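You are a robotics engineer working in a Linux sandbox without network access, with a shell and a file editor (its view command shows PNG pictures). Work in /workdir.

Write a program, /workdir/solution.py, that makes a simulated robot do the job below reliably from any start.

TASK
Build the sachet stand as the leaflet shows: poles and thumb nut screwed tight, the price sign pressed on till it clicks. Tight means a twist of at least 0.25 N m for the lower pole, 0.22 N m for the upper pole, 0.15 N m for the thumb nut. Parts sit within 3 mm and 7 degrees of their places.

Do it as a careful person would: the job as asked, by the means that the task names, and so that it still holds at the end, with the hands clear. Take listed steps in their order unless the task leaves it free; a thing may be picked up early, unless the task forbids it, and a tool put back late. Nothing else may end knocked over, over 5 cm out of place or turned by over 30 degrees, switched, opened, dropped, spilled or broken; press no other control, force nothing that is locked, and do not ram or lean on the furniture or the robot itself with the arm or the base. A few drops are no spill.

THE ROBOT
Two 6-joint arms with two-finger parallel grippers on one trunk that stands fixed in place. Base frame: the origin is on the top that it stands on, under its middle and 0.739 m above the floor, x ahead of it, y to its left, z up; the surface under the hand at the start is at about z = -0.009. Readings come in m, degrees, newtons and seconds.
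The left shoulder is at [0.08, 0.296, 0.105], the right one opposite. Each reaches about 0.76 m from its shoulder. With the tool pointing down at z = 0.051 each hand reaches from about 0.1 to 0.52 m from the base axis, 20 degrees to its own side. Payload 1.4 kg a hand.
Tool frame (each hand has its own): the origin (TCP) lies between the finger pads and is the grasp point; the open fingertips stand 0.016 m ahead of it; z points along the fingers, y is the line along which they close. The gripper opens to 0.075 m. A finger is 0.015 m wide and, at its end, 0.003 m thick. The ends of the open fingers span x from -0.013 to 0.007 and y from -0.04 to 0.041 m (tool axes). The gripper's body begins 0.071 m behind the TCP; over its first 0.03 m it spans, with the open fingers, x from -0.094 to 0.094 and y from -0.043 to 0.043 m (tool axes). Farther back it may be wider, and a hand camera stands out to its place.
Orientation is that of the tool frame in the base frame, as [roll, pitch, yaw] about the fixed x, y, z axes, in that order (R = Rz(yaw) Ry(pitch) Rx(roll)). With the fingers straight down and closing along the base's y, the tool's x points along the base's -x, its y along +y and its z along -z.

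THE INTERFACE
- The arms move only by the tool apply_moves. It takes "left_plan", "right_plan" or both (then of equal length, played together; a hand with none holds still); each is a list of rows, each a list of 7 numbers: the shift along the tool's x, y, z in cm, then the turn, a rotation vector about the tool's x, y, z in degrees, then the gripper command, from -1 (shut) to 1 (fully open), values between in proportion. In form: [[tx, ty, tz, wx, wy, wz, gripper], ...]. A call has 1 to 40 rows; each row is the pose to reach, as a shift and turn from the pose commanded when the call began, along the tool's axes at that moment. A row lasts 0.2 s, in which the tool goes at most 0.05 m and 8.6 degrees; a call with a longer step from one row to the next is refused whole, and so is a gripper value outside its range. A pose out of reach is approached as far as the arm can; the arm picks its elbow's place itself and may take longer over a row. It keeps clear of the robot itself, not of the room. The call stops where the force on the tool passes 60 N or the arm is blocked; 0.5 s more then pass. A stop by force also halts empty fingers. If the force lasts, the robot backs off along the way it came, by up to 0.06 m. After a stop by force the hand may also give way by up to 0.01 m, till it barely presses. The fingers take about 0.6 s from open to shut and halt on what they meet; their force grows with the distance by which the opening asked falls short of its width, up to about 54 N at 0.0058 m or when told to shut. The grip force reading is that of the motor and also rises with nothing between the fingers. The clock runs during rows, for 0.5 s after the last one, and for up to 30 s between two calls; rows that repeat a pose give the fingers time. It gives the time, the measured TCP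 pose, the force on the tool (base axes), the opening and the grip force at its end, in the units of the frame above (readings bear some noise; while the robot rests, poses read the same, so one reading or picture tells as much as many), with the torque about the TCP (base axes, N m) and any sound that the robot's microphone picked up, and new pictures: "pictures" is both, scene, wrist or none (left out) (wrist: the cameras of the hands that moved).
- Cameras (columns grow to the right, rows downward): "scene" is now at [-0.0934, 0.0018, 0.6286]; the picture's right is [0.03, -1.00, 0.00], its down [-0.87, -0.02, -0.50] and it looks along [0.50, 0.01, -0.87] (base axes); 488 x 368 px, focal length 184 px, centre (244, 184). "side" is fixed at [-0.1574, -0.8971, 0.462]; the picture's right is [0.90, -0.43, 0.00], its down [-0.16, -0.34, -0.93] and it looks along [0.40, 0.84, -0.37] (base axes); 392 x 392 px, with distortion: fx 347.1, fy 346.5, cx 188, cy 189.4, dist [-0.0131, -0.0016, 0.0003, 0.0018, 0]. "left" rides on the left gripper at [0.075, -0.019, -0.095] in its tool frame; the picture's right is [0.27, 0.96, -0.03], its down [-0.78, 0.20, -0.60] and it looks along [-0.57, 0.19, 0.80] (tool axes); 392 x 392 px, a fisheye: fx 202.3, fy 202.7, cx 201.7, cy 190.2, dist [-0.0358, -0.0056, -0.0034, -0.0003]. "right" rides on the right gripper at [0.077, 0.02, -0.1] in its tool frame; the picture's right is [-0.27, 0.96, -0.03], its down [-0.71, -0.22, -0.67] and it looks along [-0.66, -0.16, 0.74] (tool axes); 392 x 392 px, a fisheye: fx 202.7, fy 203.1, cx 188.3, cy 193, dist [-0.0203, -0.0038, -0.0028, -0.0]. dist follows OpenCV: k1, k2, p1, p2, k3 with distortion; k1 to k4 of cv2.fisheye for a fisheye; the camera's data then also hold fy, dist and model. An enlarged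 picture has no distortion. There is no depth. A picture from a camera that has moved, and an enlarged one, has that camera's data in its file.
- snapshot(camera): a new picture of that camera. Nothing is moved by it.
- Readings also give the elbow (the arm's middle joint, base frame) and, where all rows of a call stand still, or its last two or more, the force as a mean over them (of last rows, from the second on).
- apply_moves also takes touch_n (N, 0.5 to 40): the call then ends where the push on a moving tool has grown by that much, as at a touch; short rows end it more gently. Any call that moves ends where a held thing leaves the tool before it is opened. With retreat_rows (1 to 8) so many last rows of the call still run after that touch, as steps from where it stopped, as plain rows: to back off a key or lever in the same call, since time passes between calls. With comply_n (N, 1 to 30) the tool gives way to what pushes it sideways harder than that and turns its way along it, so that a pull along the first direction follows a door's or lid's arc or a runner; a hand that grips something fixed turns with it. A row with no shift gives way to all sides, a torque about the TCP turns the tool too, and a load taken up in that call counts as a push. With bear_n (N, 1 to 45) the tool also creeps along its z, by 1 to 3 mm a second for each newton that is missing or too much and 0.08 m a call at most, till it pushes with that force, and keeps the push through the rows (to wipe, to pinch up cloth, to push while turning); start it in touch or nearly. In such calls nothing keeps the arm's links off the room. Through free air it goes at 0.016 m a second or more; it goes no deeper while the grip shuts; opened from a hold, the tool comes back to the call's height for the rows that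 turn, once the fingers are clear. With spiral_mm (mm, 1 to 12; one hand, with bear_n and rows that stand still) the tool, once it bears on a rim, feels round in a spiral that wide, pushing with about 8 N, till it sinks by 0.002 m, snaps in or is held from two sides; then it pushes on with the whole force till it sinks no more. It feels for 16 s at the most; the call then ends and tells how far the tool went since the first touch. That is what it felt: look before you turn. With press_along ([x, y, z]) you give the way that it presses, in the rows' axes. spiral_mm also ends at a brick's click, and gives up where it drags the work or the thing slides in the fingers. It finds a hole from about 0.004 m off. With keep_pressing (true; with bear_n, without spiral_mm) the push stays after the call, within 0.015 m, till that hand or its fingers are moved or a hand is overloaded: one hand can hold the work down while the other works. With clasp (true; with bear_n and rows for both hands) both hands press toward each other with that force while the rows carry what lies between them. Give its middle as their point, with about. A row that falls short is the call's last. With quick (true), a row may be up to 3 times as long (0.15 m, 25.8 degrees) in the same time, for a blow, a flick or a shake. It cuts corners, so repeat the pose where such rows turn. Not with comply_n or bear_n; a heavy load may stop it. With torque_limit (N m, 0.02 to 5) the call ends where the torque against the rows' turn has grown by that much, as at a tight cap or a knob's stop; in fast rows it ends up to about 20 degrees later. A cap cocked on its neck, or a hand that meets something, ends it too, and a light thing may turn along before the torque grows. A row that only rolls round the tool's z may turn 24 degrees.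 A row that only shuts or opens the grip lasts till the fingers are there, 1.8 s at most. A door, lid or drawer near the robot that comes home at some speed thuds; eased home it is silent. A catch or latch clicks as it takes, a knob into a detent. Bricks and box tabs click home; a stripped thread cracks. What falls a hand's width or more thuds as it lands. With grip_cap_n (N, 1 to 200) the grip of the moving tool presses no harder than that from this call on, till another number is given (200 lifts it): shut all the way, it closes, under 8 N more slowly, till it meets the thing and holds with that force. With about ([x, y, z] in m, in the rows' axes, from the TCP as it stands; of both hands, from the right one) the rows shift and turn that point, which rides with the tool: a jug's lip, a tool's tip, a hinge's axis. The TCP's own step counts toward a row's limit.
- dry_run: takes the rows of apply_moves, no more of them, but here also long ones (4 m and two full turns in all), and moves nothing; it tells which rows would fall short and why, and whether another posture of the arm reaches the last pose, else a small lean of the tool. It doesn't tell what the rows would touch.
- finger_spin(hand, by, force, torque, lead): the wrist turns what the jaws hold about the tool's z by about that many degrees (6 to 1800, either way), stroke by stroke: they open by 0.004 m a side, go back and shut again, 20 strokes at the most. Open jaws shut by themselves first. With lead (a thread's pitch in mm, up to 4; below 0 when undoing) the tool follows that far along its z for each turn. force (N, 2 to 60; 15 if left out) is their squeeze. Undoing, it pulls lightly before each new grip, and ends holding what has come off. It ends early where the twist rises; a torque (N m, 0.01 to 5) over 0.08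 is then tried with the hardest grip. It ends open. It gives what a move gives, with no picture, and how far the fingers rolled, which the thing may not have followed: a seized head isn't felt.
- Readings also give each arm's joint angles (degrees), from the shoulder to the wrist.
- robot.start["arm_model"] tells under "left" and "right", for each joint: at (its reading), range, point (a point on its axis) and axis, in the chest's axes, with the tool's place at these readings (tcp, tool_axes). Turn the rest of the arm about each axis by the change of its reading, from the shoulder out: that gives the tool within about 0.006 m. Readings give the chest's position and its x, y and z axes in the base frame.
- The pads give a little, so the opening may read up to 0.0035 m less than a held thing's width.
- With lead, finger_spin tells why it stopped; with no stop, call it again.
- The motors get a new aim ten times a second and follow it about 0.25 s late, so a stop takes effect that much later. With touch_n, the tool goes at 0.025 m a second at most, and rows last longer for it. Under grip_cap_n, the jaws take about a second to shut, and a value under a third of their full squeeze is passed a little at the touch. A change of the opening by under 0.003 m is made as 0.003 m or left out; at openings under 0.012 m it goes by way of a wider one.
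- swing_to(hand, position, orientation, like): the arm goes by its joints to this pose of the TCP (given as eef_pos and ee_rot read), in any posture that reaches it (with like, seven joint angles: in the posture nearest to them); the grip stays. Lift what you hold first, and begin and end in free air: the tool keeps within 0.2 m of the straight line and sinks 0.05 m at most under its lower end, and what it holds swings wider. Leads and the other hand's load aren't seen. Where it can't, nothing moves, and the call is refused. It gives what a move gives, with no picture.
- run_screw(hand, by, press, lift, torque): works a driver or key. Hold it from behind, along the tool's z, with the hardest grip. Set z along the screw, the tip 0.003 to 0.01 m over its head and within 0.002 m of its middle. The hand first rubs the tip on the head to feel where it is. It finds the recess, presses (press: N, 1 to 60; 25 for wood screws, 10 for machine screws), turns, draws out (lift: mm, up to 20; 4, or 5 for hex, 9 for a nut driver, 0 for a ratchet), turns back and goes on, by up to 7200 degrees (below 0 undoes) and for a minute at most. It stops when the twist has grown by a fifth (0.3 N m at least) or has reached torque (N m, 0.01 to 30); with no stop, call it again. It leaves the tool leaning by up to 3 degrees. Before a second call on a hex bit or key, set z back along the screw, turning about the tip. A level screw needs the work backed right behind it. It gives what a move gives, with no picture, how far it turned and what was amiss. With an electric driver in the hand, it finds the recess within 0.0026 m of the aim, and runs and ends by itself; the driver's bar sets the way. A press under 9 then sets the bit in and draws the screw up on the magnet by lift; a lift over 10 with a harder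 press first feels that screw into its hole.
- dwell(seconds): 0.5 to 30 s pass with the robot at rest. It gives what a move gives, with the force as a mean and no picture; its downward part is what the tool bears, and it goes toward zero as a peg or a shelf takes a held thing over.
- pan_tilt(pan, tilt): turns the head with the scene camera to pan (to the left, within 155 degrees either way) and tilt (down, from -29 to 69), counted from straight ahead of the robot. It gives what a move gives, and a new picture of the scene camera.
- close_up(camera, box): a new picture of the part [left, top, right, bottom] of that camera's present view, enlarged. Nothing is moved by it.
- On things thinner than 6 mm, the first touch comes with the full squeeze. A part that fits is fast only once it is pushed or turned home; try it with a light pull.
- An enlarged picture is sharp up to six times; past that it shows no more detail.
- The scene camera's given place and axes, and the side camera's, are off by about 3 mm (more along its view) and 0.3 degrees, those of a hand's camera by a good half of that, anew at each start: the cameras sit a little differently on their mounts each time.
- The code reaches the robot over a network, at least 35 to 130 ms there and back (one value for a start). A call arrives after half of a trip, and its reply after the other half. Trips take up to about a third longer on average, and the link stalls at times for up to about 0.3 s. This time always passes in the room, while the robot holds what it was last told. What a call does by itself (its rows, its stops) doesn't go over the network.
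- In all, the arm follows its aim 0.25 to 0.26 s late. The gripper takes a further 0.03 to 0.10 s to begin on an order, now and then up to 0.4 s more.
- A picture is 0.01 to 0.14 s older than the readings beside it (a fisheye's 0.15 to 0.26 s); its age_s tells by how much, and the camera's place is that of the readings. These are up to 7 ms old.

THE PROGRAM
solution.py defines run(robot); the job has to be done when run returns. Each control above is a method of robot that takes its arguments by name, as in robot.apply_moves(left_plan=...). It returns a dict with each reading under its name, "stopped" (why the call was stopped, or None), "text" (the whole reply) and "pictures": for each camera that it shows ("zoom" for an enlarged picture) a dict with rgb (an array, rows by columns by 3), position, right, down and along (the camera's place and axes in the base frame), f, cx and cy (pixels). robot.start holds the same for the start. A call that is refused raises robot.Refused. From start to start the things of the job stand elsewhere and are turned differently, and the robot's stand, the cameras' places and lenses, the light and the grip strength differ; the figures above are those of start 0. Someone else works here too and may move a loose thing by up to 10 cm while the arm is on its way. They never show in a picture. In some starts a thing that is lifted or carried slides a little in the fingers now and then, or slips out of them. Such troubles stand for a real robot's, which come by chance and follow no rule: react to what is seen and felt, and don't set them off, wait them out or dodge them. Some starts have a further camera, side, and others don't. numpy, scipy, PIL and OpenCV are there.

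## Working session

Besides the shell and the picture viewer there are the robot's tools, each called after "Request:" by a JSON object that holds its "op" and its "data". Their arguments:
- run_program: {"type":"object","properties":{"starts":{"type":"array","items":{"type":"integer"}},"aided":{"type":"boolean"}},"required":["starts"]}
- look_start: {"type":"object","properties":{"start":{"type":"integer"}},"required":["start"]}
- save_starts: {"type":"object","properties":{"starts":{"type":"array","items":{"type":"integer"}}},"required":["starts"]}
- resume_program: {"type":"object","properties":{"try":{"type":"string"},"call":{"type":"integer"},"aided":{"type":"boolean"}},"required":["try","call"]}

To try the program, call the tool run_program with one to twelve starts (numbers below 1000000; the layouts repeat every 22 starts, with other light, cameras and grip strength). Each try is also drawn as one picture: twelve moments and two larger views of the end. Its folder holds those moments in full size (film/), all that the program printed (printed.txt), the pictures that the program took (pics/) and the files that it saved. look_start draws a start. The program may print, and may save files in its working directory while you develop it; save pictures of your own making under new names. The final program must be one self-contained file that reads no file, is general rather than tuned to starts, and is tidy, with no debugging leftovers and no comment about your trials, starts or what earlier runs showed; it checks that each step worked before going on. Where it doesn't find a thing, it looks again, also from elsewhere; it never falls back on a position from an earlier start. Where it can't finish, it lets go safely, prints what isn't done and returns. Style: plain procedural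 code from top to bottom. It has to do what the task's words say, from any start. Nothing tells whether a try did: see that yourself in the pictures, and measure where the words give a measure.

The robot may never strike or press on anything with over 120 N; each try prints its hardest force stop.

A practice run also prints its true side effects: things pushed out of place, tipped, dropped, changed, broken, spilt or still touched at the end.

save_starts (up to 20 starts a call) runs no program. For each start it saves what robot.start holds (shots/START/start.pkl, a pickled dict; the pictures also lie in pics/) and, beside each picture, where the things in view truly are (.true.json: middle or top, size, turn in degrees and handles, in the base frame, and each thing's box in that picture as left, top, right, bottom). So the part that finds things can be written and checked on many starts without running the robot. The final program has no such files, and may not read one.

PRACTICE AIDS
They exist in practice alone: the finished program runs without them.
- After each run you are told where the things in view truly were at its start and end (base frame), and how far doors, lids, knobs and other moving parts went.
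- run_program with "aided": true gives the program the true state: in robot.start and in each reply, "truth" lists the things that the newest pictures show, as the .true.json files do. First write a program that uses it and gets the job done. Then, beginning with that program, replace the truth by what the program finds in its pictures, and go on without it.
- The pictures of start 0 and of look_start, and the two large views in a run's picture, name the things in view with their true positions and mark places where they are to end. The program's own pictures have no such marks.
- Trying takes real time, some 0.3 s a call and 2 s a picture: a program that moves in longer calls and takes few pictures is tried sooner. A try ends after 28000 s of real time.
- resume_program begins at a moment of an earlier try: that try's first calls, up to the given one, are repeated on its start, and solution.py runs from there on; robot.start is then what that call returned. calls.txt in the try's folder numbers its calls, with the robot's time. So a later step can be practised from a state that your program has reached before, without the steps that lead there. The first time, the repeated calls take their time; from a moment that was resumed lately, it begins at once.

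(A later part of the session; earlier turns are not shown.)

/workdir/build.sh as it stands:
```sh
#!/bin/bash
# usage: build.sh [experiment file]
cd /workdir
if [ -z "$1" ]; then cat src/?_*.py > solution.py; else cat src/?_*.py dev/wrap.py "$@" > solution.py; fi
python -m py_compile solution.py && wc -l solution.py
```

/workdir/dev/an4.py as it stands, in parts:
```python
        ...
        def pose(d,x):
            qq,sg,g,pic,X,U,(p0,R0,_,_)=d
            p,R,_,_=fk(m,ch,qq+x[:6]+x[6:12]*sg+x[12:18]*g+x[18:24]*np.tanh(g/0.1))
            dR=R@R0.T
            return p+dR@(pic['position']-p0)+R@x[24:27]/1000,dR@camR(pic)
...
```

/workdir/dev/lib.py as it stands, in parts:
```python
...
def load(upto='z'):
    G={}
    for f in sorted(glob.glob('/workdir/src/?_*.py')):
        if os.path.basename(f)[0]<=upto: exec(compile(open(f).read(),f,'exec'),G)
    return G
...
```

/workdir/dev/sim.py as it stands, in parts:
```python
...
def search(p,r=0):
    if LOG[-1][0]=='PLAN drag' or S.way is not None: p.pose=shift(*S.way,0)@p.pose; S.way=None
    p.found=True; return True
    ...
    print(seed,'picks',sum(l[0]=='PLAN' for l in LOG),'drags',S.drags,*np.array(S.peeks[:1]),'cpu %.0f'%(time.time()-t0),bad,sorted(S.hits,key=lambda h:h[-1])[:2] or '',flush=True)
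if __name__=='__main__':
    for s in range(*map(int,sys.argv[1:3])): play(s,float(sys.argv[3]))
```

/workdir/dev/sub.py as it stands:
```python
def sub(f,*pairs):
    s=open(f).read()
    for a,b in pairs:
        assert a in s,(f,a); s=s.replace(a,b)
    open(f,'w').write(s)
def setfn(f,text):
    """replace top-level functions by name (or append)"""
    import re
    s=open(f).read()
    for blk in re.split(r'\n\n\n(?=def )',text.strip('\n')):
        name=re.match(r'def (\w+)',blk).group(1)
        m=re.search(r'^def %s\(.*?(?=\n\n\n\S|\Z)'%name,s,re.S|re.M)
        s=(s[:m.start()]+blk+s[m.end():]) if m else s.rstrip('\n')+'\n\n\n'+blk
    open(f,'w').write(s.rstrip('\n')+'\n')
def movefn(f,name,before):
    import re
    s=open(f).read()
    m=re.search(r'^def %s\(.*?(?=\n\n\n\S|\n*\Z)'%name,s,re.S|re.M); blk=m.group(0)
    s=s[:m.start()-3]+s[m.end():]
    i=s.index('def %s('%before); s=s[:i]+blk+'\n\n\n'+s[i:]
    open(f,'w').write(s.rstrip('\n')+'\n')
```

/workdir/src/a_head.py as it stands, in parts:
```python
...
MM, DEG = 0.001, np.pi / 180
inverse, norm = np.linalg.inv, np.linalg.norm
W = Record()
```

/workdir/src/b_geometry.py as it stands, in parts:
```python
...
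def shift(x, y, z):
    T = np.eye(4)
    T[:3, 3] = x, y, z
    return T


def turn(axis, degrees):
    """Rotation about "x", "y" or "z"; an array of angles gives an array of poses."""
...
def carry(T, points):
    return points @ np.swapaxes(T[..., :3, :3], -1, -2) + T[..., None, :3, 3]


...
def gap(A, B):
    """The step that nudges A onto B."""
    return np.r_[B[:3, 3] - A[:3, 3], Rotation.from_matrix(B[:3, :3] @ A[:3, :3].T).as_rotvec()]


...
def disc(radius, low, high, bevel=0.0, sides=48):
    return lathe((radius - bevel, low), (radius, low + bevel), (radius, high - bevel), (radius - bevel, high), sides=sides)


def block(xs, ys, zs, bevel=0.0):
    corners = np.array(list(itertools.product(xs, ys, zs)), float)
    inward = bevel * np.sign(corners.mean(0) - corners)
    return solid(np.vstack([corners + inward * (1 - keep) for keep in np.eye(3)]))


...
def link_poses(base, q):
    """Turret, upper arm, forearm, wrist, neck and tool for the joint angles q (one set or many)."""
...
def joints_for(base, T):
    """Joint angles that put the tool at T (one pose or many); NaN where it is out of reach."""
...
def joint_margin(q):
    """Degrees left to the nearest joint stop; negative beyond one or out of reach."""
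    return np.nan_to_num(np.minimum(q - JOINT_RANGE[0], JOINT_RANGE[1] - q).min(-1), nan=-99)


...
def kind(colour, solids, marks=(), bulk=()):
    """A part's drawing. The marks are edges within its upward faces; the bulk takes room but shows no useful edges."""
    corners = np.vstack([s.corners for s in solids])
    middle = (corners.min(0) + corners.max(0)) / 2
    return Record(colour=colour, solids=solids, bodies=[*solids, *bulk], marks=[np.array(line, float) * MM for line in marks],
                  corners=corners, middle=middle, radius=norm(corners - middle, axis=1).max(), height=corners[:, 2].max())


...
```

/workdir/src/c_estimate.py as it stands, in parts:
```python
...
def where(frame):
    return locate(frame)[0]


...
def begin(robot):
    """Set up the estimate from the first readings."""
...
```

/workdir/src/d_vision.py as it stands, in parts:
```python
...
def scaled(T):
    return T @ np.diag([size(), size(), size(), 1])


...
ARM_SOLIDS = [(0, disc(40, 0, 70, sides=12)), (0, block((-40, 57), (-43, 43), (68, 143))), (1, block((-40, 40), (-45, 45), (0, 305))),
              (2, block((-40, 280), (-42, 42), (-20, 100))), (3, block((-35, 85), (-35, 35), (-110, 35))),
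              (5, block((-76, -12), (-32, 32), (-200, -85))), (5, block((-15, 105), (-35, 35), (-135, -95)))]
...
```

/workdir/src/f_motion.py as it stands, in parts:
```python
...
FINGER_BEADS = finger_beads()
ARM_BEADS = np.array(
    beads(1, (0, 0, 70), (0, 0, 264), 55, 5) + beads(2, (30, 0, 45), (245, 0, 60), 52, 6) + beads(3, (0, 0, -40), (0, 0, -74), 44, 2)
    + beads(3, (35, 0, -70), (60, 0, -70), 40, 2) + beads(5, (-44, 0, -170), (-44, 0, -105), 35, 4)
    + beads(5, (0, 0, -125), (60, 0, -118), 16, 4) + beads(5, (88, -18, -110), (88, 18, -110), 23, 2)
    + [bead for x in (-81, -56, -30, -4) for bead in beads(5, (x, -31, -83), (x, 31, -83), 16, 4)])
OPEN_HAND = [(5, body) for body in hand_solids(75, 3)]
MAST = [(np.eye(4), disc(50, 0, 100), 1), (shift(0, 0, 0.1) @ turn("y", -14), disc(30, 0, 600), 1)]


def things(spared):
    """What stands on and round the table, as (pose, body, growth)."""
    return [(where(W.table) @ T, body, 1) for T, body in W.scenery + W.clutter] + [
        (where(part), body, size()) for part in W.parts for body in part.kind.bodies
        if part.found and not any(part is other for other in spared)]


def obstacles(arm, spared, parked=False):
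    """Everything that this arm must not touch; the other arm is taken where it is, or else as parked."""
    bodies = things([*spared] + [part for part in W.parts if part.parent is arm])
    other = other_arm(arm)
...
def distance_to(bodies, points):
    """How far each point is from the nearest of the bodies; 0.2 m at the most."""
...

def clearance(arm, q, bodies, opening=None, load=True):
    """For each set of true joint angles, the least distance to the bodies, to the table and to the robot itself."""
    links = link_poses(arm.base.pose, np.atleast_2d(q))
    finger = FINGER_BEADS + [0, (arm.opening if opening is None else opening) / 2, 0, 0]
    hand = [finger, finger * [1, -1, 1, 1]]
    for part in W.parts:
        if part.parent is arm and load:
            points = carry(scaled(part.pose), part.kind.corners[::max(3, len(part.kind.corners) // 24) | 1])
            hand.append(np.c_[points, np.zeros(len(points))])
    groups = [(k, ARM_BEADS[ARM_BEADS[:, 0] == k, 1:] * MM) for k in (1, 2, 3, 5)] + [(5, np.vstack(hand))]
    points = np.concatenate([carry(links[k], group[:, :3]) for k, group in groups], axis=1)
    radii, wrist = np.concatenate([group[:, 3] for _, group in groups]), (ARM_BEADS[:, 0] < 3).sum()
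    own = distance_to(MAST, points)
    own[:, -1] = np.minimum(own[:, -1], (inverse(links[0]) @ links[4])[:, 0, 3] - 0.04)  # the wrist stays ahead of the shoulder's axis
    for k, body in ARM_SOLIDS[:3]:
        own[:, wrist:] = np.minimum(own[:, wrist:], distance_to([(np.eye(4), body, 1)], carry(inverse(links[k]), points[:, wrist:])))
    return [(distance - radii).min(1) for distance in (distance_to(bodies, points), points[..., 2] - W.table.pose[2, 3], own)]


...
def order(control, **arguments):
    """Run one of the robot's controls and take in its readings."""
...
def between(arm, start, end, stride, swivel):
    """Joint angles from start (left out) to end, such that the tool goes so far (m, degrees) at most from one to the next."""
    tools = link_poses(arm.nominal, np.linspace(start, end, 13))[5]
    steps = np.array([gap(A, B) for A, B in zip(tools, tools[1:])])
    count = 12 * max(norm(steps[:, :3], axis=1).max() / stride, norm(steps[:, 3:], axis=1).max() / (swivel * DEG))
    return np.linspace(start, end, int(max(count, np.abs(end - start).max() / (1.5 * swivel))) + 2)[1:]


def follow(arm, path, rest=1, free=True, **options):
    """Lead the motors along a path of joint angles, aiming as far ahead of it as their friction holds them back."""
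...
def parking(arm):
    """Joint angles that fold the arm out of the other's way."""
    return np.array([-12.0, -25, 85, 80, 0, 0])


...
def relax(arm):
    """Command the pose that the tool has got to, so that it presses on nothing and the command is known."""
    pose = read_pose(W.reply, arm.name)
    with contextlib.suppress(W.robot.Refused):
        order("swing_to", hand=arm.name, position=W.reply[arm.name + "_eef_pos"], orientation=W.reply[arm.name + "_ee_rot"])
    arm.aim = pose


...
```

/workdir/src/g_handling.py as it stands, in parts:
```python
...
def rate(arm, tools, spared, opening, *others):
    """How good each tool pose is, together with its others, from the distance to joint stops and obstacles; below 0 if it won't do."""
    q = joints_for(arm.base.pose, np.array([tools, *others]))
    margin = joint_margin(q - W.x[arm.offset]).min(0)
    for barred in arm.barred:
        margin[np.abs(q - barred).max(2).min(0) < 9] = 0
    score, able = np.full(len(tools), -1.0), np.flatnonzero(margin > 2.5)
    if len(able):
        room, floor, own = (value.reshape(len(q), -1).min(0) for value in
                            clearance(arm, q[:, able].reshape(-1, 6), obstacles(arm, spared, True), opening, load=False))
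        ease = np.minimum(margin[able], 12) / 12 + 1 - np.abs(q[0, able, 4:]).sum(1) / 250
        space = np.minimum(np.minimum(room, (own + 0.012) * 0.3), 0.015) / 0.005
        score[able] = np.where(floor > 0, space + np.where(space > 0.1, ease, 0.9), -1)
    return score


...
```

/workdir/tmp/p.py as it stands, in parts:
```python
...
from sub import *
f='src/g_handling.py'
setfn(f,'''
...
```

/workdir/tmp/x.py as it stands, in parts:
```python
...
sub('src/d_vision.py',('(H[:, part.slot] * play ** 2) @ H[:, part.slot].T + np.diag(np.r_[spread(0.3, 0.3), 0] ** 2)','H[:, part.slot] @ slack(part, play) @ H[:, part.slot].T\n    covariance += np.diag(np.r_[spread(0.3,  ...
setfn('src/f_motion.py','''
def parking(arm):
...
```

```bash
cd /workdir && cat > dev/e9.py <<'E'
def experiment(robot):
    begin(robot)
    for arm in W.arms:
        stops = [arm.q, arm.q - [0, 20, 0, 0, 0, 0], parking(arm)]
        follow(arm, np.vstack([between(arm, a, b, 0.03, 5) for a, b in zip(stops, stops[1:])]))
    order("pan_tilt", pan=3, tilt=60)
    for arm in W.arms: relax(arm)
    R = np.random.default_rng(int(abs(robot.start['left_eef_pos'][0]) * 1e4)); out = []; t0 = _time.time()
    while _time.time() - t0 < 800 and len(out) < 3000:
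        arm = W.arms[len(out) % 2]; n = 400
        tools = turn("z", R.uniform(0, 360, n)) @ turn("y", R.uniform(110, 180, n)) @ turn("z", R.uniform(0, 360, n))
        tools[:, :3, 3] = R.uniform([-0.05, -0.3, 0], [0.3, 0.58, 0.1 if R.uniform() < 0.75 else 0.35], (n, 3)) * [1, arm.side, 1]
        q = joints_for(arm.nominal, tools); q = q[joint_margin(q) > 3]
        _, floor, own = clearance(arm, q, MAST)
        q = q[(own < 0.03) & (own > -0.07) & (floor > -0.02)]
        if not len(q): continue
        via = q[0] * [0.7, 0, 0, 0, 1, 1] + np.r_[0, R.uniform([-10, 60, 30], [40, 110, 80]), 0, 0]
        path = np.r_[np.linspace(arm.q, via, 7)[1:], via + (q[0] - via) * (1 - np.linspace(1, 0, 35)[1:, None] ** 1.5)]
        steps = [gap(np.eye(4), inverse(arm.aim) @ T) for T in link_poses(arm.nominal, path)[5]]
        if np.abs(np.diff(np.array(steps)[:, 3:], axis=0)).max() > 1: continue
        grip = float(R.choice([-1, -0.3, 1]))
        rows = [[*(step[:3] * 100).tolist(), *(step[3:] / DEG).tolist(), grip] for step in steps]
        try: text = robot._r.dry_run(**{arm.name + "_plan": rows})["text"]
        except robot.Refused as e: text = 'REFUSED ' + str(e)
        out.append((arm.side, arm.nominal, path, grip, text))
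    _pk.dump(out, open('probe.pkl', 'wb')); print(len(out))
E
./build.sh dev/e9.py
```

```text
2266 solution.py
```

Request:
{"op": "run_program", "data": {"starts": [0,1], "aided": true}}

```text
start 0: the program ran to its end; ended at 280 s after 3005 calls; force stops 0; side effects: none; picture: runs/030_start0/film.png
truly, at the start (base frame, m): stand foot middle [0.367, -0.145, 0.012], turned 101.0 degrees; collar middle [0.339, 0.037, -0.002], turned -59.0 degrees; slotted hub middle [0.352, 0.192, 0.002], turned -12.0 degrees; hook arm middle [0.099, 0.002, 0.004], turned 108.0 degrees; hook arm middle [0.166, -0.24, 0.004], turned -36.0 degrees; hook arm middle [0.249, -0.004, 0.004], turned -110.0 degrees; hook arm middle [0.221, 0.103, 0.004], turned -138.0 degrees; hook arm middle [0.139, -0.024, 0.004], turned -87.0 degrees; hook arm middle [0.466, 0.037, 0.004], turned -115.0 degrees; hub cover middle [0.413, -0.403, -0.005], turned 106.0 degrees; lower pole middle [0.209, -0.133, 0.004], turned -123.0 degrees; upper pole middle [0.492, -0.244, 0.054], turned -118.0 degrees; thumb nut middle [0.262, -0.29, -0.003], turned 159.0 degrees; price sign middle [0.176, -0.353, 0.008], turned 105.0 degrees; rosette middle [0.347, -0.512, 0.0], turned -44.0 degrees; rosette middle [0.428, -0.551, 0.0], turned -125.0 degrees
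truly, at the end (base frame, m): stand foot middle [0.367, -0.145, 0.012], turned 101.0 degrees; collar middle [0.339, 0.037, -0.002], turned -59.0 degrees; slotted hub middle [0.352, 0.192, 0.002], turned -12.0 degrees; hook arm middle [0.099, 0.002, 0.004], turned 108.0 degrees; hook arm middle [0.166, -0.24, 0.004], turned -36.0 degrees; hook arm middle [0.249, -0.004, 0.004], turned -110.0 degrees; hook arm middle [0.221, 0.103, 0.004], turned -138.0 degrees; hook arm middle [0.139, -0.024, 0.004], turned -87.0 degrees; hook arm middle [0.466, 0.037, 0.004], turned -115.0 degrees; hub cover middle [0.413, -0.403, -0.005], turned 106.0 degrees; lower pole middle [0.209, -0.133, 0.004], turned -123.0 degrees; upper pole middle [0.492, -0.244, 0.054], turned -118.0 degrees; thumb nut middle [0.262, -0.29, -0.003], turned 159.0 degrees; price sign middle [0.176, -0.353, 0.008], turned 105.0 degrees; plug-in bulb middle [0.213, -0.498, 0.001], turned -106.0 degrees; plug-in bulb middle [0.164, -0.479, 0.001], turned -46.0 degrees
3000
calls 5 real s 610

start 1: the program ran to its end; ended at 286 s after 3005 calls; force stops 0; side effects: none; picture: runs/030_start1/film.png
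truly, at the start (base frame, m): stand foot middle [0.356, -0.074, 0.021], turned -109.0 degrees; collar middle [0.266, -0.25, 0.007], turned 112.0 degrees; slotted hub middle [0.125, -0.102, 0.011], turned -50.0 degrees; hook arm middle [0.185, 0.233, 0.013], turned -139.0 degrees; hook arm middle [0.253, -0.006, 0.013], turned -112.0 degrees; hook arm middle [0.471, -0.119, 0.013], turned -94.0 degrees; hook arm middle [0.419, 0.125, 0.013], turned -54.0 degrees; hook arm middle [0.468, 0.135, 0.013], turned 105.0 degrees; hook arm middle [0.336, 0.178, 0.013], turned -99.0 degrees; hub cover middle [0.35, -0.327, 0.004], turned -42.0 degrees; lower pole middle [0.279, 0.189, 0.012], turned -79.0 degrees; upper pole middle [0.494, -0.227, 0.064], turned -125.0 degrees; thumb nut middle [0.18, 0.108, 0.006], turned 137.0 degrees; price sign middle [0.265, 0.101, 0.016], turned -103.0 degrees; rosette middle [0.423, -0.403, 0.008], turned -97.0 degrees; rosette middle [0.349, -0.422, 0.008], turned -113.0 degrees
truly, at the end (base frame, m): stand foot middle [0.356, -0.074, 0.021], turned -109.0 degrees; collar middle [0.266, -0.25, 0.007], turned 112.0 degrees; slotted hub middle [0.125, -0.102, 0.011], turned -50.0 degrees; hook arm middle [0.185, 0.233, 0.013], turned -139.0 degrees; hook arm middle [0.253, -0.006, 0.013], turned -112.0 degrees; hook arm middle [0.471, -0.119, 0.013], turned -94.0 degrees; hook arm middle [0.419, 0.125, 0.013], turned -54.0 degrees; hook arm middle [0.468, 0.135, 0.013], turned 105.0 degrees; hook arm middle [0.336, 0.178, 0.013], turned -99.0 degrees; hub cover middle [0.35, -0.327, 0.004], turned -42.0 degrees; lower pole middle [0.279, 0.189, 0.012], turned -79.0 degrees; upper pole middle [0.494, -0.227, 0.064], turned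 -125.0 degrees; thumb nut middle [0.18, 0.108, 0.006], turned 137.0 degrees; price sign middle [0.265, 0.101, 0.016], turned -103.0 degrees; plug-in bulb middle [0.276, -0.426, 0.008], turned -112.0 degrees; rosette middle [0.349, -0.422, 0.008], turned -113.0 degrees
3000
calls 5 real s 605
```

```bash
cd /workdir && cat dev/lib.py | head -20 && cat > dev/pr.py <<'E'
import sys,pickle,re,collections,numpy as np; sys.path.insert(0,'dev')
from lib import *
G=load(); globals().update(G); np.set_printoptions(precision=1,suppress=True,linewidth=170)
P=pickle.load(open('runs/030_start0/probe.pkl','rb'))+pickle.load(open('runs/030_start1/probe.pkl','rb'))
if __name__=='__main__' or 1:
    C=collections.Counter()
    for side,nom,path,grip,text in P:
        m=re.search(r'\(row \d+: ([^;)]*)',text); C[re.sub(r'[\d.]+','N',m.group(1) if m else text[:60])]+=1
E
python -c "
exec(open('dev/pr.py').read())
for k,v in C.most_common(12): print(v,k)
for p in [p for p in P if 'short' in p[4]][:4]: print(p[4][:420])
print(P[0][1]*1000)"
```

```text
import glob,pickle,sys,os
import numpy as np, cv2
def load(upto='z'):
    G={}
    for f in sorted(glob.glob('/workdir/src/?_*.py')):
        if os.path.basename(f)[0]<=upto: exec(compile(open(f).read(),f,'exec'),G)
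    return G
NAMES={'stand foot':'foot','collar':'collar','slotted hub':'hub','hook arm':'hook','hub cover':'cover','lower pole':'lower pole','upper pole':'upper pole','thumb nut':'nut','price sign':'sign'}
def true_scale(truth):
    N={'stand foot':[140,140,42],'hook arm':[74],'slotted hub':[58],'upper pole':[25,25,126.7],'lower pole':[25,25,84]}
    a=b=0
    for t in truth:
        for n,s in zip(N.get(t['name'],[]),t['size']): a+=n*s*1000;b+=n*n
    return a/b
def draw(view,fits,k=1.0,label=''):
    im=cv2.resize(np.clip(view.rgb*1.3,0,255).astype(np.uint8),None,fx=k,fy=k,interpolation=cv2.INTER_CUBIC)
    for fit in fits:
        if fit is None: continue
        for u,w in zip(fit.edges.pixels,fit.weight):
            cv2.circle(im,tuple(np.round(((u+.5)*k-.5)*16).astype(int)),14,(255,255,255) if w>0.3 else (255,0,255),-1,cv2.LINE_AA,4)
3591 the arm would meet the robot's body
2217 every row is in reach
192 the arm would meet the other arm
right hand would fall short: row 33, 34, 35, 36, 37, 38, 39, 40 (row 33: the arm would meet the robot's body; short by 0.008 m and 2.0 degrees; no clear posture reaches the last pose from here; it does with the tool turned by [-13.0, -2.0, 8.0] degrees about the base axes)
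left hand would fall short: row 31, 32, 33, 34, 35, 36, 37, 38, 39, 40 (row 31: the arm would meet the robot's body; short by 0.01 m and 2.0 degrees; no clear posture reaches the last pose from here; it does with the tool turned by [-25.0, 16.0, 4.0] degrees about the base axes)
left hand would fall short: row 27, 28, 29, 30, 31, 32, 33, 34, 35, 36, 37, 38, 39, 40 (row 27: the arm would meet the robot's body; short by 0.01 m and 2.0 degrees; no clear posture reaches the last pose from here)
right hand would fall short: row 26, 27, 28, 29, 30, 31, 32, 33, 34, 35, 36, 37, 38, 39, 40 (row 26: the arm would meet the robot's body; short by 0.009 m and 1.0 degrees; no clear posture reaches the last pose from here; it does with the tool turned by [-10.0, 23.0, 17.0] degrees about the base axes)
[[1000.    0.    0.   60.]
 [   0. 1000.    0.  300.]
 [   0.    0. 1000.    0.]
 [   0.    0.    0. 1000.]]
```

```bash
cd /workdir && cat >> dev/pr.py <<'E'
B=[];F=[];X=[]
for side,nom,path,grip,text in P:
    m=re.search(r'\(row (\d+): ([^;)]*); short by ([\d.]+) m',text)
    k=int(m.group(1))-1 if m else 40
    if m and k>2:
        tcp=link_poses(nom,path[:k+1])[5][:,:3,3]; s=np.r_[0,norm(np.diff(tcp,axis=0),axis=1).cumsum()]
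        u=np.interp(s[-1]-float(m.group(3)),s,np.arange(k+1)); q=[np.interp(u,np.arange(40),path[:,j]) for j in range(6)]
        if 'body' in m.group(2): B.append([side,grip,*q,float(m.group(3))]); X.append([side,grip,*path[k]])
        k=int(u)
    F+=[[side,grip,*path[j]] for j in range(k-1,4,-5)[:3]]
B=np.array(B);F=np.array(F);X=np.array(X)
def L(A): return link_poses(shift(.06,0,0)@np.array([shift(0,.3*s,0) for s in A[:,0]]),A[:,2:8])
E
cat > dev/pr2.py <<'E'
exec(open('dev/pr.py').read())
def comps(A):
    links=L(A); out={}
    fing=FINGER_BEADS+[0,.0375,0,0]
    groups={'up':(1,ARM_BEADS[ARM_BEADS[:,0]==1,1:]*MM),'fore':(2,ARM_BEADS[ARM_BEADS[:,0]==2,1:]*MM),'wr':(3,ARM_BEADS[ARM_BEADS[:,0]==3,1:]*MM)}
    H=ARM_BEADS[ARM_BEADS[:,0]==5,1:]*MM
    groups.update(motor=(5,H[:4]),cam=(5,H[4:10]),body=(5,H[10:]),fing=(5,np.r_[fing,fing*[1,-1,1,1]]))
    for n,(k,g) in groups.items():
        pts=carry(links[k],g[:,:3])
        out[n,'mast']=(distance_to(MAST,pts)-g[:,3]).min(1)
        if k>2:
            for nm,(j,body) in zip(('base','turret','upper'),ARM_SOLIDS[:3]):
                out[n,nm]=(distance_to([(np.eye(4),body,1)],carry(inverse(links[j]),pts))-g[:,3]).min(1)
            out[n,'plate']=(distance_to([(shift(.06,s*.3,0),block((-38,38),(-102,102),(0,20)),1) for s in (-1,1)],pts)-g[:,3]).min(1)
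    return out
c=comps(B); keys=list(c); M=np.array([c[k] for k in keys]).T*1000; cf=comps(F); MF=np.array([cf[k] for k in keys]).T*1000
print(len(B),len(F))
for j,k in enumerate(keys):
    sel=M.argmin(1)==j
    print(k,sel.sum(),np.percentile(M[sel,j],[5,25,50,75,95]) if sel.any() else '','feasible min',np.sort(MF[:,j])[[0,3,10,30]])
for g in (-1,-.3,1):
    j=keys.index(('fing','mast')); sel=(M.argmin(1)==j)&(B[:,1]==g); print(g,sel.sum(),np.percentile(M[sel,j],[25,50,75]))
E
python dev/pr2.py
```

```text
3591 16980
('up', 'mast') 0  feasible min [-0.3 11.3 20.2 31.8]
('fore', 'mast') 192 [-50.1 -39.9 -30.1 -17.4  20. ] feasible min [-52.7 -47.  -43.6 -36.6]
('wr', 'mast') 191 [-46.6 -36.8 -26.1 -18.   -0.7] feasible min [-46.  -38.9 -34.4 -29.5]
('wr', 'base') 0  feasible min [31.6 46.1 53.3 65.1]
('wr', 'turret') 14 [-15.9  -7.3   9.8  14.1  24.8] feasible min [-17.5  -8.8  -3.    5.9]
('wr', 'upper') 1 [11.6 11.6 11.6 11.6 11.6] feasible min [-2.7  2.6  8.7 18.2]
('wr', 'plate') 0  feasible min [35.5 41.4 48.2 61.1]
('motor', 'mast') 1 [-31.4 -31.4 -31.4 -31.4 -31.4] feasible min [-37.3 -29.5 -24.8 -18.2]
('motor', 'base') 0  feasible min [28.8 39.2 51.2 58.5]
('motor', 'turret') 9 [-18.6  -9.8  -4.2  -2.    2.1] feasible min [-10.9  -6.8   0.2   9.5]
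('motor', 'upper') 0  feasible min [ 5.3 10.1 13.9 22.9]
('motor', 'plate') 0  feasible min [22.8 31.4 44.2 53.2]
('cam', 'mast') 481 [-43.4 -31.5 -25.4 -19.5   2. ] feasible min [-51.3 -48.4 -45.9 -40.6]
('cam', 'base') 3 [-25.2 -13.5   1.    2.3   3.4] feasible min [-36.5 -14.2  -4.1   6.4]
('cam', 'turret') 287 [-33.2 -19.1 -11.   -5.1  12.7] feasible min [-40.1 -37.6 -34.3 -29.3]
('cam', 'upper') 767 [-35.9 -19.1 -12.   -4.6  11.1] feasible min [-44.1 -43.5 -41.5 -35.8]
('cam', 'plate') 20 [-6.6  1.2  7.6 15.  24. ] feasible min [-25.3 -15.4 -11.7   9.2]
('body', 'mast') 112 [-24.4 -17.2 -10.8  -2.2  11.8] feasible min [-24.2 -19.1 -15.2 -11.6]
('body', 'base') 0  feasible min [13.2 19.  25.6 35.9]
('body', 'turret') 60 [-10.2  -1.9   6.7  15.8  23.8] feasible min [-15.2  -9.6  -5.   -0.8]
('body', 'upper') 6 [-10.3  -2.1   0.1  14.6  28.9] feasible min [-4.3  0.5  6.3 12.1]
('body', 'plate') 4 [17.6 17.8 19.  23.7 31.8] feasible min [ 6.7 11.3 19.1 29.5]
('fing', 'mast') 690 [-16.6 -12.5  -8.   -2.9   9.2] feasible min [-25.7 -18.4 -16.  -12.3]
('fing', 'base') 4 [ 1.5  2.5  4.   6.7 10.6] feasible min [ 1.   6.4 13.2 20.6]
('fing', 'turret') 432 [-6.4  1.8  7.8 14.1 22.5] feasible min [-8.9 -7.4 -5.2 -1.4]
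('fing', 'upper') 46 [-5.1  5.5 15.1 19.6 27.2] feasible min [-6.2 -2.6  0.7  4.3]
('fing', 'plate') 271 [-10.    6.7  15.7  24.2  34.7] feasible min [-13.5 -11.3  -6.7   0.8]
-1 231 [-11.9  -7.6  -2.4]
-0.3 241 [-12.7  -7.5  -1.7]
1 218 [-13.2  -8.7  -4.6]
```

```bash
cd /workdir && cat > dev/pr3.py <<'E'
exec(open('dev/pr.py').read())
R=np.random.default_rng(int(sys.argv[1]))
A=np.r_[B[:,:8],F]; kindv=np.r_[np.zeros(len(B)),np.ones(len(F))]; wt=np.r_[np.where(B[:,8]<.015,1,.3),np.ones(len(F))]
links=L(A); base=shift(.06,0,0)@np.array([shift(0,.3*s,0) for s in A[:,0]])
frames={'w':np.tile(np.eye(4),(len(A),1,1)),'m':np.tile(shift(0,0,.1)@turn('y',-14),(len(A),1,1)),'b':base,0:links[0],1:links[1]}
bl=np.array([2,2,2,2,3,3,5,5,5,5,5,5,5,5,5,5])
bp=np.array([(80,0,50,35),(135,0,55,35),(190,0,58,35),(245,0,60,35),(0,0,-60,30),(45,0,-70,30),(-44,0,-130,35),(75,-15,-105,12),(75,15,-105,12),(-3,-35,3,10),(-3,35,3,10),(-25,-40,-40,15),(-25,40,-40,15),(-70,-35,-70,20),(-70,35,-70,20),(0,0,0,10)],float)
S=[('w',1,(0,0,50),(40,0,50)),('m',1,(0,0,300),(15,0,300)),('b',0,(0,0,10),(38,102,20)),('b',1,(0,0,35),(42,0,35)),(0,0,(8,0,105),(48,43,38)),(0,1,(20,0,105),(43,0,38)),(1,0,(0,0,150),(32,36,150))]
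sc=np.array([s[2] for s in S],float); sh=np.array([s[3] for s in S],float)
bp+=R.normal(0,2,bp.shape)
REL={(f,k):(inverse(frames[f])@links[k]).astype(np.float32) for f in frames for k in (2,3,5)}
for v in REL.values(): v[:,:3,3]*=1000
RT={f:np.stack([REL[f,k] for k in (2,3,5)],1) for f in frames}; li=np.searchsorted([2,3,5],bl)
def ev(ix,tau):
    D=[];Gp=[];Gh=[];Rs=[]
    for (f,cyl,_,_),c,h in zip(S,sc,sh):
        T=RT[f][ix][:,li]; p=np.einsum('nbij,bj->nbi',T[...,:3,:3],bp[:,:3])+T[...,:3,3]-c
        if cyl: r=np.hypot(p[...,0],p[...,1])+1e-6; e=np.stack([r-h[0],r*0-1e3,np.abs(p[...,2])-h[2]],-1)
        else: e=np.abs(p)-h
        o=np.maximum(e,0); n=norm(o,axis=-1); mx=e.max(-1); g=np.where(n[...,None]>0,o/(n[...,None]+1e-9),e==mx[...,None])
        d=n+np.minimum(mx,0)-bp[:,3]
        if f in (0,1,'b'): d[:,bl==2]=500
        Gp.append(np.stack([g[...,0]*p[...,0]/r,g[...,0]*p[...,1]/r,g[...,2]*np.sign(p[...,2])],-1) if cyl else g*np.sign(p)); Gh.append(-g); D.append(d); Rs.append(T[...,:3,:3])
    D=np.array(D); m=D.min((0,2)); w=np.exp(-(D-m[:,None])/tau); w/=w.sum((0,2))[:,None]
    return m,w,np.array(Gp),np.array(Gh),np.array(Rs)
ps=[bp,sc,sh]; M1=[0*p for p in ps]; M2=[0*p for p in ps]; N=2500
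for it in range(N):
    ix=np.r_[R.integers(0,len(B),300),R.integers(len(B),len(A),200)]
    m,w,Gp,Gh,Rs=ev(ix,4*(1-it/N)+.3)
    res=np.clip(np.where(kindv[ix]==0,m,np.minimum(m,0)),-3,3)*wt[ix]; w=w*res[:,None]
    gp=w[...,None]*Gp
    gs=[np.c_[np.einsum('snbi,snbij->bj',gp,Rs),-w.sum((0,1))],-gp.sum((1,2)),(w[...,None]*Gh).sum((1,2))]
    for p,g,a,b in zip(ps,gs,M1,M2):
        a*=.9;a+=.1*g;b*=.99;b+=.01*g*g;p-=.6*(1.03-it/N)*a/(np.sqrt(b/(1-.99**(it+1)))+1)
    np.maximum(sh,0,out=sh); bp[:,3]=bp[:,3].clip(0)
m,w,*_=ev(np.arange(len(B)),.1); ok=B[:,8]<.015
print('boundary',np.percentile(m[ok],[1,5,25,50,75,95,99]),'feasible',np.percentile(ev(np.arange(len(B),len(A),2),.1)[0],[0.1,1,3]))
for k,b,u in zip(bl,bp,w.sum((0,1))): print(k,b,int(u))
for s,c,h,u in zip(S,sc,sh,w.sum((1,2))): print(s[:2],c,h,int(u))
E
time OMP_NUM_THREADS=1 ./par dev/pr3.py
```

```text
boundary [-18.5 -10.9  -3.5   0.1   3.7  11.1  24.6] feasible [-29.3 -12.8  -5.5]
2 [  29.5 -103.6   70.1   51.4] 76
2 [ 50.7 113.   77.5  32.1] 87
2 [178.1   1.5  82.9  27.3] 55
2 [278.2  -0.8  24.4  24. ] 70
3 [  0.7  -2.5 -40.5  24.7] 49
3 [ 77.4   1.1 -19.7  27.6] 37
5 [-46.8   9.1 -88.9  35.7] 46
5 [  94.6  -19.8 -107.9    0.1] 587
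5 [  90.6   27.  -106.8    0. ] 468
5 [ -2.1 -40.1   1.6   5.7] 433
5 [ 2.8 45.1  7.4  0. ] 293
5 [ -5.1 -45.5 -59.9  12.8] 414
5 [-12.5  36.8 -54.7  21.1] 372
5 [-70.9 -39.8 -64.6  19.1] 319
5 [-75.2  45.7 -61.2  12.7] 204
5 [ 2.  11.  -4.1  1.7] 74
('w', 1) [ 9.4 -0.8 45.6] [42.1  0.  47.3] 679
('m', 1) [  1.3  -0.3 302.2] [ 20.1   0.  297.8] 1026
('b', 0) [ 1.5 -0.1 42.6] [ 40.8 112.9  24.5] 613
('b', 1) [ 0.7  3.  58.1] [56.9  0.  15.4] 42
(0, 0) [ 14.2   0.4 127. ] [35.  33.2 42.5] 242
(0, 1) [ 20.9   1.6 108.7] [53.8  0.  17.9] 585
(1, 0) [ 10.4  -0.3 137.2] [ 42.2   9.8 162.8] 402
boundary [-17.9 -10.9  -3.4   0.2   3.7  11.2  24.5] feasible [-30.3 -11.8  -5.5]
2 [  35.7 -109.4   76.3   46.1] 79
2 [ 51.9 114.6  79.5  33.3] 89
2 [173.9   2.1  84.1  27.8] 42
2 [269.9  -1.   54.   32.8] 79
3 [-22.3  -0.3 -50.6  21. ] 57
3 [ 76.8   0.4 -23.7  28.4] 42
5 [-44.4   8.1 -86.   39. ] 51
5 [  93.4  -19.2 -109.2    3.6] 631
5 [  92.1   29.9 -106.3    0. ] 421
5 [ -1.4 -39.9   3.    6.6] 405
5 [ 3.3 46.3 10.7  0. ] 253
5 [ -3.8 -45.7 -57.4  14. ] 447
5 [ -8.3  38.1 -52.   20.4] 385
5 [-70.7 -39.3 -64.6  21.5] 320
5 [-73.   44.6 -58.5  15.2] 207
5 [ 11.1  21.4 -10.9   0. ] 75
('w', 1) [ 9.9 -1.4 42.1] [40.   0.  47.6] 658
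('m', 1) [  1.4   0.3 301.3] [ 18.5   0.  298.7] 1048
('b', 0) [ 1.2 -0.2 47.3] [ 40.6 112.1  17.4] 601
('b', 1) [ 1.1  4.5 57.1] [54.4  0.  13.8] 38
(0, 0) [ 13.4   0.1 112.7] [46.8 28.2 29.3] 256
(0, 1) [ 16.1   1.  111.2] [56.   0.  12.2] 431
(1, 0) [  7.3  -5.2 133.1] [ 39.2  14.8 166.9] 556
real	0m49.173s
user	1m33.006s
sys	0m2.420s
```

```bash
cd /workdir && python - <<'E'
import sys; sys.path.insert(0,'dev')
from sub import *
sub('dev/pr3.py',("links=L(A);","A[:,[2,6,7]]*=A[:,:1]; A[:,0]=1\nlinks=L(A);"),
("bl=np.array([2,2,2,2,3,3,5,5,5,5,5,5,5,5,5,5])","bl=np.array([2,2,2,2,2,3,3,3]+[5]*16)"),
("bp=np.array([(80,0,50,35),(135,0,55,35),(190,0,58,35),(245,0,60,35),(0,0,-60,30),(45,0,-70,30),(-44,0,-130,35),(75,-15,-105,12),(75,15,-105,12),","bp=np.array([(80,0,50,25),(135,0,55,25),(175,0,58,25),(225,0,60,30),(260,0,60,30),(0,0,-60,30),(45,0,-70,30),(60,0,-30,25),(-44,0,-130,35),(85,-30,-105,8),(85,0,-105,8),(85,-20,-125,8),(40,0,-110,8),(0,-45,-80,8),(0,45,-80,8),(-5,-40,-20,8),(-5,40,-20,8),"))
E
cat >> dev/pr3.py <<'E'
bad=np.flatnonzero(m>20); print(len(bad)); 
if sys.argv[1]=='0':
    for k in bad[:8]: print(A[k,2:8],links[5][k,:3,3]*1000,B[k,8],round(m[k]))
E
OMP_NUM_THREADS=1 python dev/pr3.py 0
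```

```text
boundary [-16.   -8.7  -2.3   0.2   2.3   7.5  25.9] feasible [-24.8  -8.   -1.7]
2 [  46.6 -127.9   77.4   27.7] 133
2 [106.    6.7  57.8  30.7] 8
2 [171.2   2.6  54.8  22.3] 17
2 [233.9  11.2  20.1  31.5] 39
2 [288.9  10.2  18.7  39.8] 81
3 [-12.3  -3.6 -76.7  20.3] 39
3 [ 43.3   9.3 -65.4  17.3] 0
3 [ 75.   -8.  -22.3  29.3] 32
5 [-56.2  -7.9 -88.9  38.8] 38
5 [ 83.6 -17.  -93.1   4.6] 157
5 [ 102.9  -13.1 -112.1    0.4] 456
5 [  92.6  -33.7 -120.     1.9] 258
5 [  75.7  -15.9 -115.    15.1] 222
5 [  1.2 -55.3 -59.    8.6] 284
5 [ -3.5  53.9 -66.7  12.5] 181
5 [  3.8 -43.  -27.6   8. ] 219
5 [  4.2  47.7 -29.    5.9] 144
5 [  3.7 -45.3  10.9   3. ] 292
5 [ 1.8 40.9 10.2  5.9] 240
5 [-43.8 -27.5 -60.3  36.1] 238
5 [-37.4  36.5 -31.1  16.5] 42
5 [-83.2 -54.  -61.8  12.2] 258
5 [-73.4  45.9 -62.5  19.3] 114
5 [ -9.8 -21.5  19.2   4. ] 85
('w', 1) [ 9.7 -1.8 48.2] [40.  0. 32.] 692
('m', 1) [ -6.7   1.2 289.2] [ 19.7   0.  310.8] 1012
('b', 0) [ 1.  -1.4 44.4] [ 37.2 109.   15.4] 618
('b', 1) [ 0.8  5.7 33.7] [39.2  0.  36.4] 4
(0, 0) [  1.9   1.5 106.9] [41.2 33.7 45.5] 134
(0, 1) [ 18.5  -1.8 104.4] [48.8  0.  18.9] 567
(1, 0) [  5.9   1.9 140.1] [ 37.9  18.8 159.9] 560
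50
[-88.7  27.3  85.1  54.   17.3  84.3] [  78.1 -143.6   61.2] 0.007 36
[-75.8  19.8 112.9  -5.4  -9.7  98.9] [ 117.9 -219.4   96.9] 0.01 50
[-84.2  30.8  79.4  46.4 -22.9 -39.3] [  68.9 -170.6   71.6] 0.032 23
[-79.   30.2  89.9  49.5  -9.1  99.9] [  76.5 -149.3   36. ] 0.011 23
[-76.6  41.9  66.6  57.1  -7.   34.1] [ 125.4 -168.8   43.2] 0.009 20
[-92.7  24.7  91.3  24.9  12.4 -43.8] [ 101.6 -199.9   93.1] 0.006 52
[-75.6  28.3  98.3  15.2 -18.3  51.6] [ 100.2 -198.5   48.8] 0.005 33
[-84.5  30.1  80.5  58.5   0.1  95. ] [  59.9 -154.    67.6] 0.009 24
```

```bash
cd /workdir && python - <<'E'
import sys; sys.path.insert(0,'dev')
from sub import *
sub('dev/pr3.py',("('b',1,(0,0,35),(42,0,35))","('b',0,(0,-600,30),(38,105,30))"))
E
OMP_NUM_THREADS=1 python dev/pr3.py 0
```

```text
boundary [-13.6  -7.4  -2.2  -0.    2.3   6.2  10.2] feasible [-9.9 -3.9  0.3]
2 [96.4 -2.3 58.5 30. ] 2
2 [127.9   1.1  63.5  30.1] 6
2 [173.3  -2.   57.2  27.9] 12
2 [234.    7.8  17.2  37.4] 36
2 [283.5   1.6  29.8  44.4] 71
3 [-12.3  -4.  -78.5  29.5] 44
3 [ 40.4  -1.8 -64.8  26.9] 2
3 [ 77.  -10.5 -25.4  35.5] 32
5 [-50.3 -24.1 -66.2  50.2] 231
5 [111.2 -14.3 -89.3   0. ] 223
5 [ 82.5 -18.  -98.5  18.9] 121
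5 [  82.6  -18.8 -114.9   26.6] 739
5 [ 29.1  -4.6 -99.7  21. ] 40
5 [  1.8 -57.4 -58.5  17.3] 269
5 [ -2.6  55.  -64.9  21.8] 171
5 [  5.7 -44.1 -26.   16.8] 244
5 [  4.8  47.4 -28.3  15.9] 157
5 [ 10.9 -40.   15.6   9.7] 267
5 [-0.8 39.2  8.2 18.2] 258
5 [-34.7 -35.6 -26.2  25.4] 86
5 [-37.7  38.9 -33.4  26. ] 44
5 [-83.3 -52.1 -61.6  23.8] 270
5 [-74.8  47.  -62.5  29.1] 124
5 [-11.3 -43.3  13.   12.3] 130
('w', 1) [ 7.1 -1.5 46.9] [31.8  0.  22.9] 676
('m', 1) [ -6.8   0.8 288.3] [  9.6   0.  311.7] 890
('b', 0) [ 0.9 -1.7 44.8] [ 28.5 100.3   5.9] 626
('b', 0) [   1.7 -603.1   34.4] [ 29.9 101.9  16.6] 136
(0, 0) [  0.4   0.3 105.8] [34.3 24.  40.9] 147
(0, 1) [ 18.   -1.9 104.7] [38.9  0.  14.9] 658
(1, 0) [  0.3   3.5 140.2] [ 32.3   9.8 159.8] 455
0
```

```bash
cd /workdir && cp -r src tmp/src_029 && python - <<'E'
import sys; sys.path.insert(0,'dev')
from sub import *
sub('src/f_motion.py',
('''disc(30, 0, 600), 1)]
''','''disc(30, 0, 600), 1)]

# The robot keeps these beads of the left arm (the right one's are mirrored) out of its trunk and of the arm's own first two links.
OWN_BEADS = np.array(
    [(2, 120, 0, 60, 30), (2, 173, 0, 57, 28), (2, 234, 0, 20, 37), (2, 283, 0, 30, 44), (3, -12, 0, -78, 30), (3, 77, 0, -25, 35),
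     (5, 83, -19, -113, 26), (5, 103, -15, -93, 7)]
    + [(5, x, side * y, z, radius) for side in (-1, 1) for x, y, z, radius in
       [(0, 56, -61, 19), (5, 45, -27, 16), (2, 41, 12, 16), (-36, 37, -29, 25), (-80, 50, -62, 26), (-50, 20, -66, 50)]])
TRUNK = [(shift(0.007, 0, 0), disc(32, 0, 70), 1), (MAST[1][0] @ shift(-0.007, 0, 0), disc(10, 0, 600), 1),
         *[(shift(0.061, y, 0), block((-29, 29), (-102, 102), (0, 51)), 1) for y in (-0.3, 0.3)]]
FIRST_LINKS = [[(np.eye(4), block((-34, 34), (-24, 24), (65, 147)), 1), (shift(0.018, 0, 0), disc(39, 90, 120), 1)],
               [(np.eye(4), block((-32, 32), (-12, 12), (-20, 300)), 1)]]
'''),
('''def clearance(arm''','''def own_room(arm, links, load):
    """For each set of link poses, how far the arm and the beads of its load are from where the robot would meet itself."""
    groups = [(k, OWN_BEADS[OWN_BEADS[:, 0] == k, 1:] * [1, arm.side, 1, 1] * MM) for k in (2, 3, 5)] + [(5, group + [0, 0, 0, 0.012]) for group in load]
    points = np.concatenate([carry(links[k], group[:, :3]) for k, group in groups], axis=1)
    room, wrist = distance_to(TRUNK, points), len(groups[0][1])
    for link, bodies in zip(links, FIRST_LINKS):
        room[:, wrist:] = np.minimum(room[:, wrist:], distance_to(bodies, carry(inverse(link), points[:, wrist:])))
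    ahead_of_shoulder = (inverse(links[0]) @ links[4])[:, 0, 3] - 0.04
    return np.minimum((room - np.concatenate([group[:, 3] for _, group in groups])).min(1), ahead_of_shoulder)


def clearance(arm'''))
setfn('src/f_motion.py','''
def clearance(arm, q, bodies, opening=None, loaded=True):
    """For each set of true joint angles, the least distance to the bodies, to the table and to the robot itself."""
    q = np.atleast_2d(q)
    links = link_poses(arm.base.pose, q)
    finger = FINGER_BEADS + [0, (arm.opening if opening is None else opening) / 2, 0, 0]
    load = [carry(scaled(part.pose), part.kind.corners[::max(3, len(part.kind.corners) // 24) | 1]) @ np.eye(3, 4)
            for part in W.parts if part.parent is arm and loaded]
    groups = [(k, ARM_BEADS[ARM_BEADS[:, 0] == k, 1:] * MM) for k in (1, 2, 3, 5)] + [(5, np.vstack([finger, finger * [1, -1, 1, 1], *load]))]
    points = np.concatenate([carry(links[k], group[:, :3]) for k, group in groups], axis=1)
    radii = np.concatenate([group[:, 3] for _, group in groups])
    own = np.minimum(own_room(arm, links, load) + 5 * MM, own_room(arm, link_poses(arm.nominal, q - W.x[arm.offset]), []))
    return [(distance_to(bodies, points) - radii).min(1), (points[..., 2] - W.table.pose[2, 3] - radii).min(1), own]
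''')
sub('src/g_handling.py',('load=False','loaded=False'),('(own + 0.012) * 0.3','own * 0.6'))
E
grep -n "load=\|clearance(" src/*.py | cut -c1-170; grep -n "def joint_errors" -A14 src/c_estimate.py; grep -n "def begin" -A32 src/c_estimate.py | grep -n "scenery\|W\.\w* =" | cut -c1-200
cat > dev/pr4.py <<'E'
exec(open('dev/pr.py').read())
for side in (1,-1):
    arm=Record(side=side)
    for n,A in (('boundary',B[B[:,8]<.015]),('feasible',F)):
        A=A[A[:,0]==side]; print(side,n,np.percentile(own_room(arm,L(A),[])*1000,[0.1,1,5,25,50,75,95,99]))
E
python dev/pr4.py; cat sim2; ls dev
```

```text
src/f_motion.py:76:def clearance(arm, q, bodies, opening=None, loaded=True):
src/f_motion.py:167:    tight, places = np.array(clearance(arm, ends, bodies)) - 1.5 * MM, link_poses(arm.nominal, ends)[5][:, :3, 3]
src/f_motion.py:174:        return (clearance(arm, path, bodies) >= np.minimum(wanted, 22 * MM)).all()
src/f_motion.py:220:    keep = keep[np.min(clearance(arm, q[keep], obstacles(arm, ())), axis=0) > 0.055]
src/f_motion.py:263:    if min(clearance(arm, q, obstacles(arm, W.parts))[::2]) > 0.04:
src/g_handling.py:70:                            clearance(arm, q[:, able].reshape(-1, 6), obstacles(arm, spared, True), opening, loaded=False))
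31:def joint_errors(arm, q):
32-    """Matrix that turns the state into the joints' errors: offset, sag under load, backlash and a loose rest."""
33-    links = link_poses(arm.nominal, q)
34-    hand = links[5][:3, 3] + links[5][:3, :3] @ [-0.044, 0, -0.11]
35-    axes, pivots = joint_axes(links)
36-    E = np.zeros((6, len(W.x)))
37-    E[:, arm.offset] = E[:, arm.loose] = np.eye(6)
38-    E[:, arm.sag] = np.diag(np.cross(hand - pivots, axes)[:, 2])
39-    E[:, arm.backlash] = np.diag(arm.sense)
40-    return E
41-
42-
43-def locate(frame):
44-    """A frame's pose in the base frame, and its twist about the base's origin per unit of the state."""
45-    if frame is None:
3:141-    W.robot, W.reply, W.frames, W.arms, W.scenery, W.clutter = robot, robot.start, [], [], [], []
4:142-    W.stand_seen, W.clicked = True, False
5:143-    W.x, W.P, W.random = np.zeros(1), np.array([[0.04 ** 2]]), np.random.default_rng(0)
6:144-    W.table = add_frame(None, shift(0, 0, -0.005), spread((0, 0, 7), 0))
7:145-    W.parts = [add_frame(W.table, np.eye(4), LYING, name=name, kind=KINDS[name], found=False, sure=False, faint=False, lost=False,
10:148-    W.head = add_frame(None, lens_pose(pictures["scene"]), spread(0, 0))
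11:149-    W.scene = add_frame(W.head, np.eye(4), spread((3, 3, 5), 0.3), name="scene")
1 boundary [-21.4 -16.6 -10.   -3.1  -0.1   2.4   7.1  10.7]
1 feasible [-14.2  -5.3   1.7  13.5  33.2  57.9 106.2 144.9]
-1 boundary [-25.  -15.3  -9.9  -3.3  -0.4   2.4   7.   12.1]
-1 feasible [-14.   -5.7   1.4  13.3  32.9  57.4 106.9 142.9]
#!/bin/bash
cd /workdir; m=$(( ($1+$2)/2 )); (timeout 560 python dev/sim.py $1 $m $3 > tmp/o1 2>&1 & timeout 560 python dev/sim.py $m $2 $3 > tmp/o2 2>&1; wait; for f in tmp/o1 tmp/o2; do grep -E '^[0-9]' $f; grep -vE '^[0-9]|\^' $f | tail -3; done | sed 's/np.float32//g' | cut -c1-300)
an4.py
batch.py
batch2.py
blobpnp.py
dead.py
drags.py
e1.py
e2.py
e3.py
e4.py
e5.py
e6.py
e7.py
e8.py
e9.py
fric.py
geo.py
hx.py
jl.py
kin0.py
kin1.py
leads.py
lib.py
mosaic0.py
mot0.py
ov6.py
pans.py
pr.py
pr2.py
pr3.py
pr4.py
selfc.py
sim.py
sub.py
t1.py
t5.py
t6.py
tf.py
tfoot.py
truthcam.py
tstud.py
turns.py
vs.py
why.py
why2.py
wrap.py
yaw.py
yaw2.py
yaw3.py
yaw4.py
zp.py
```

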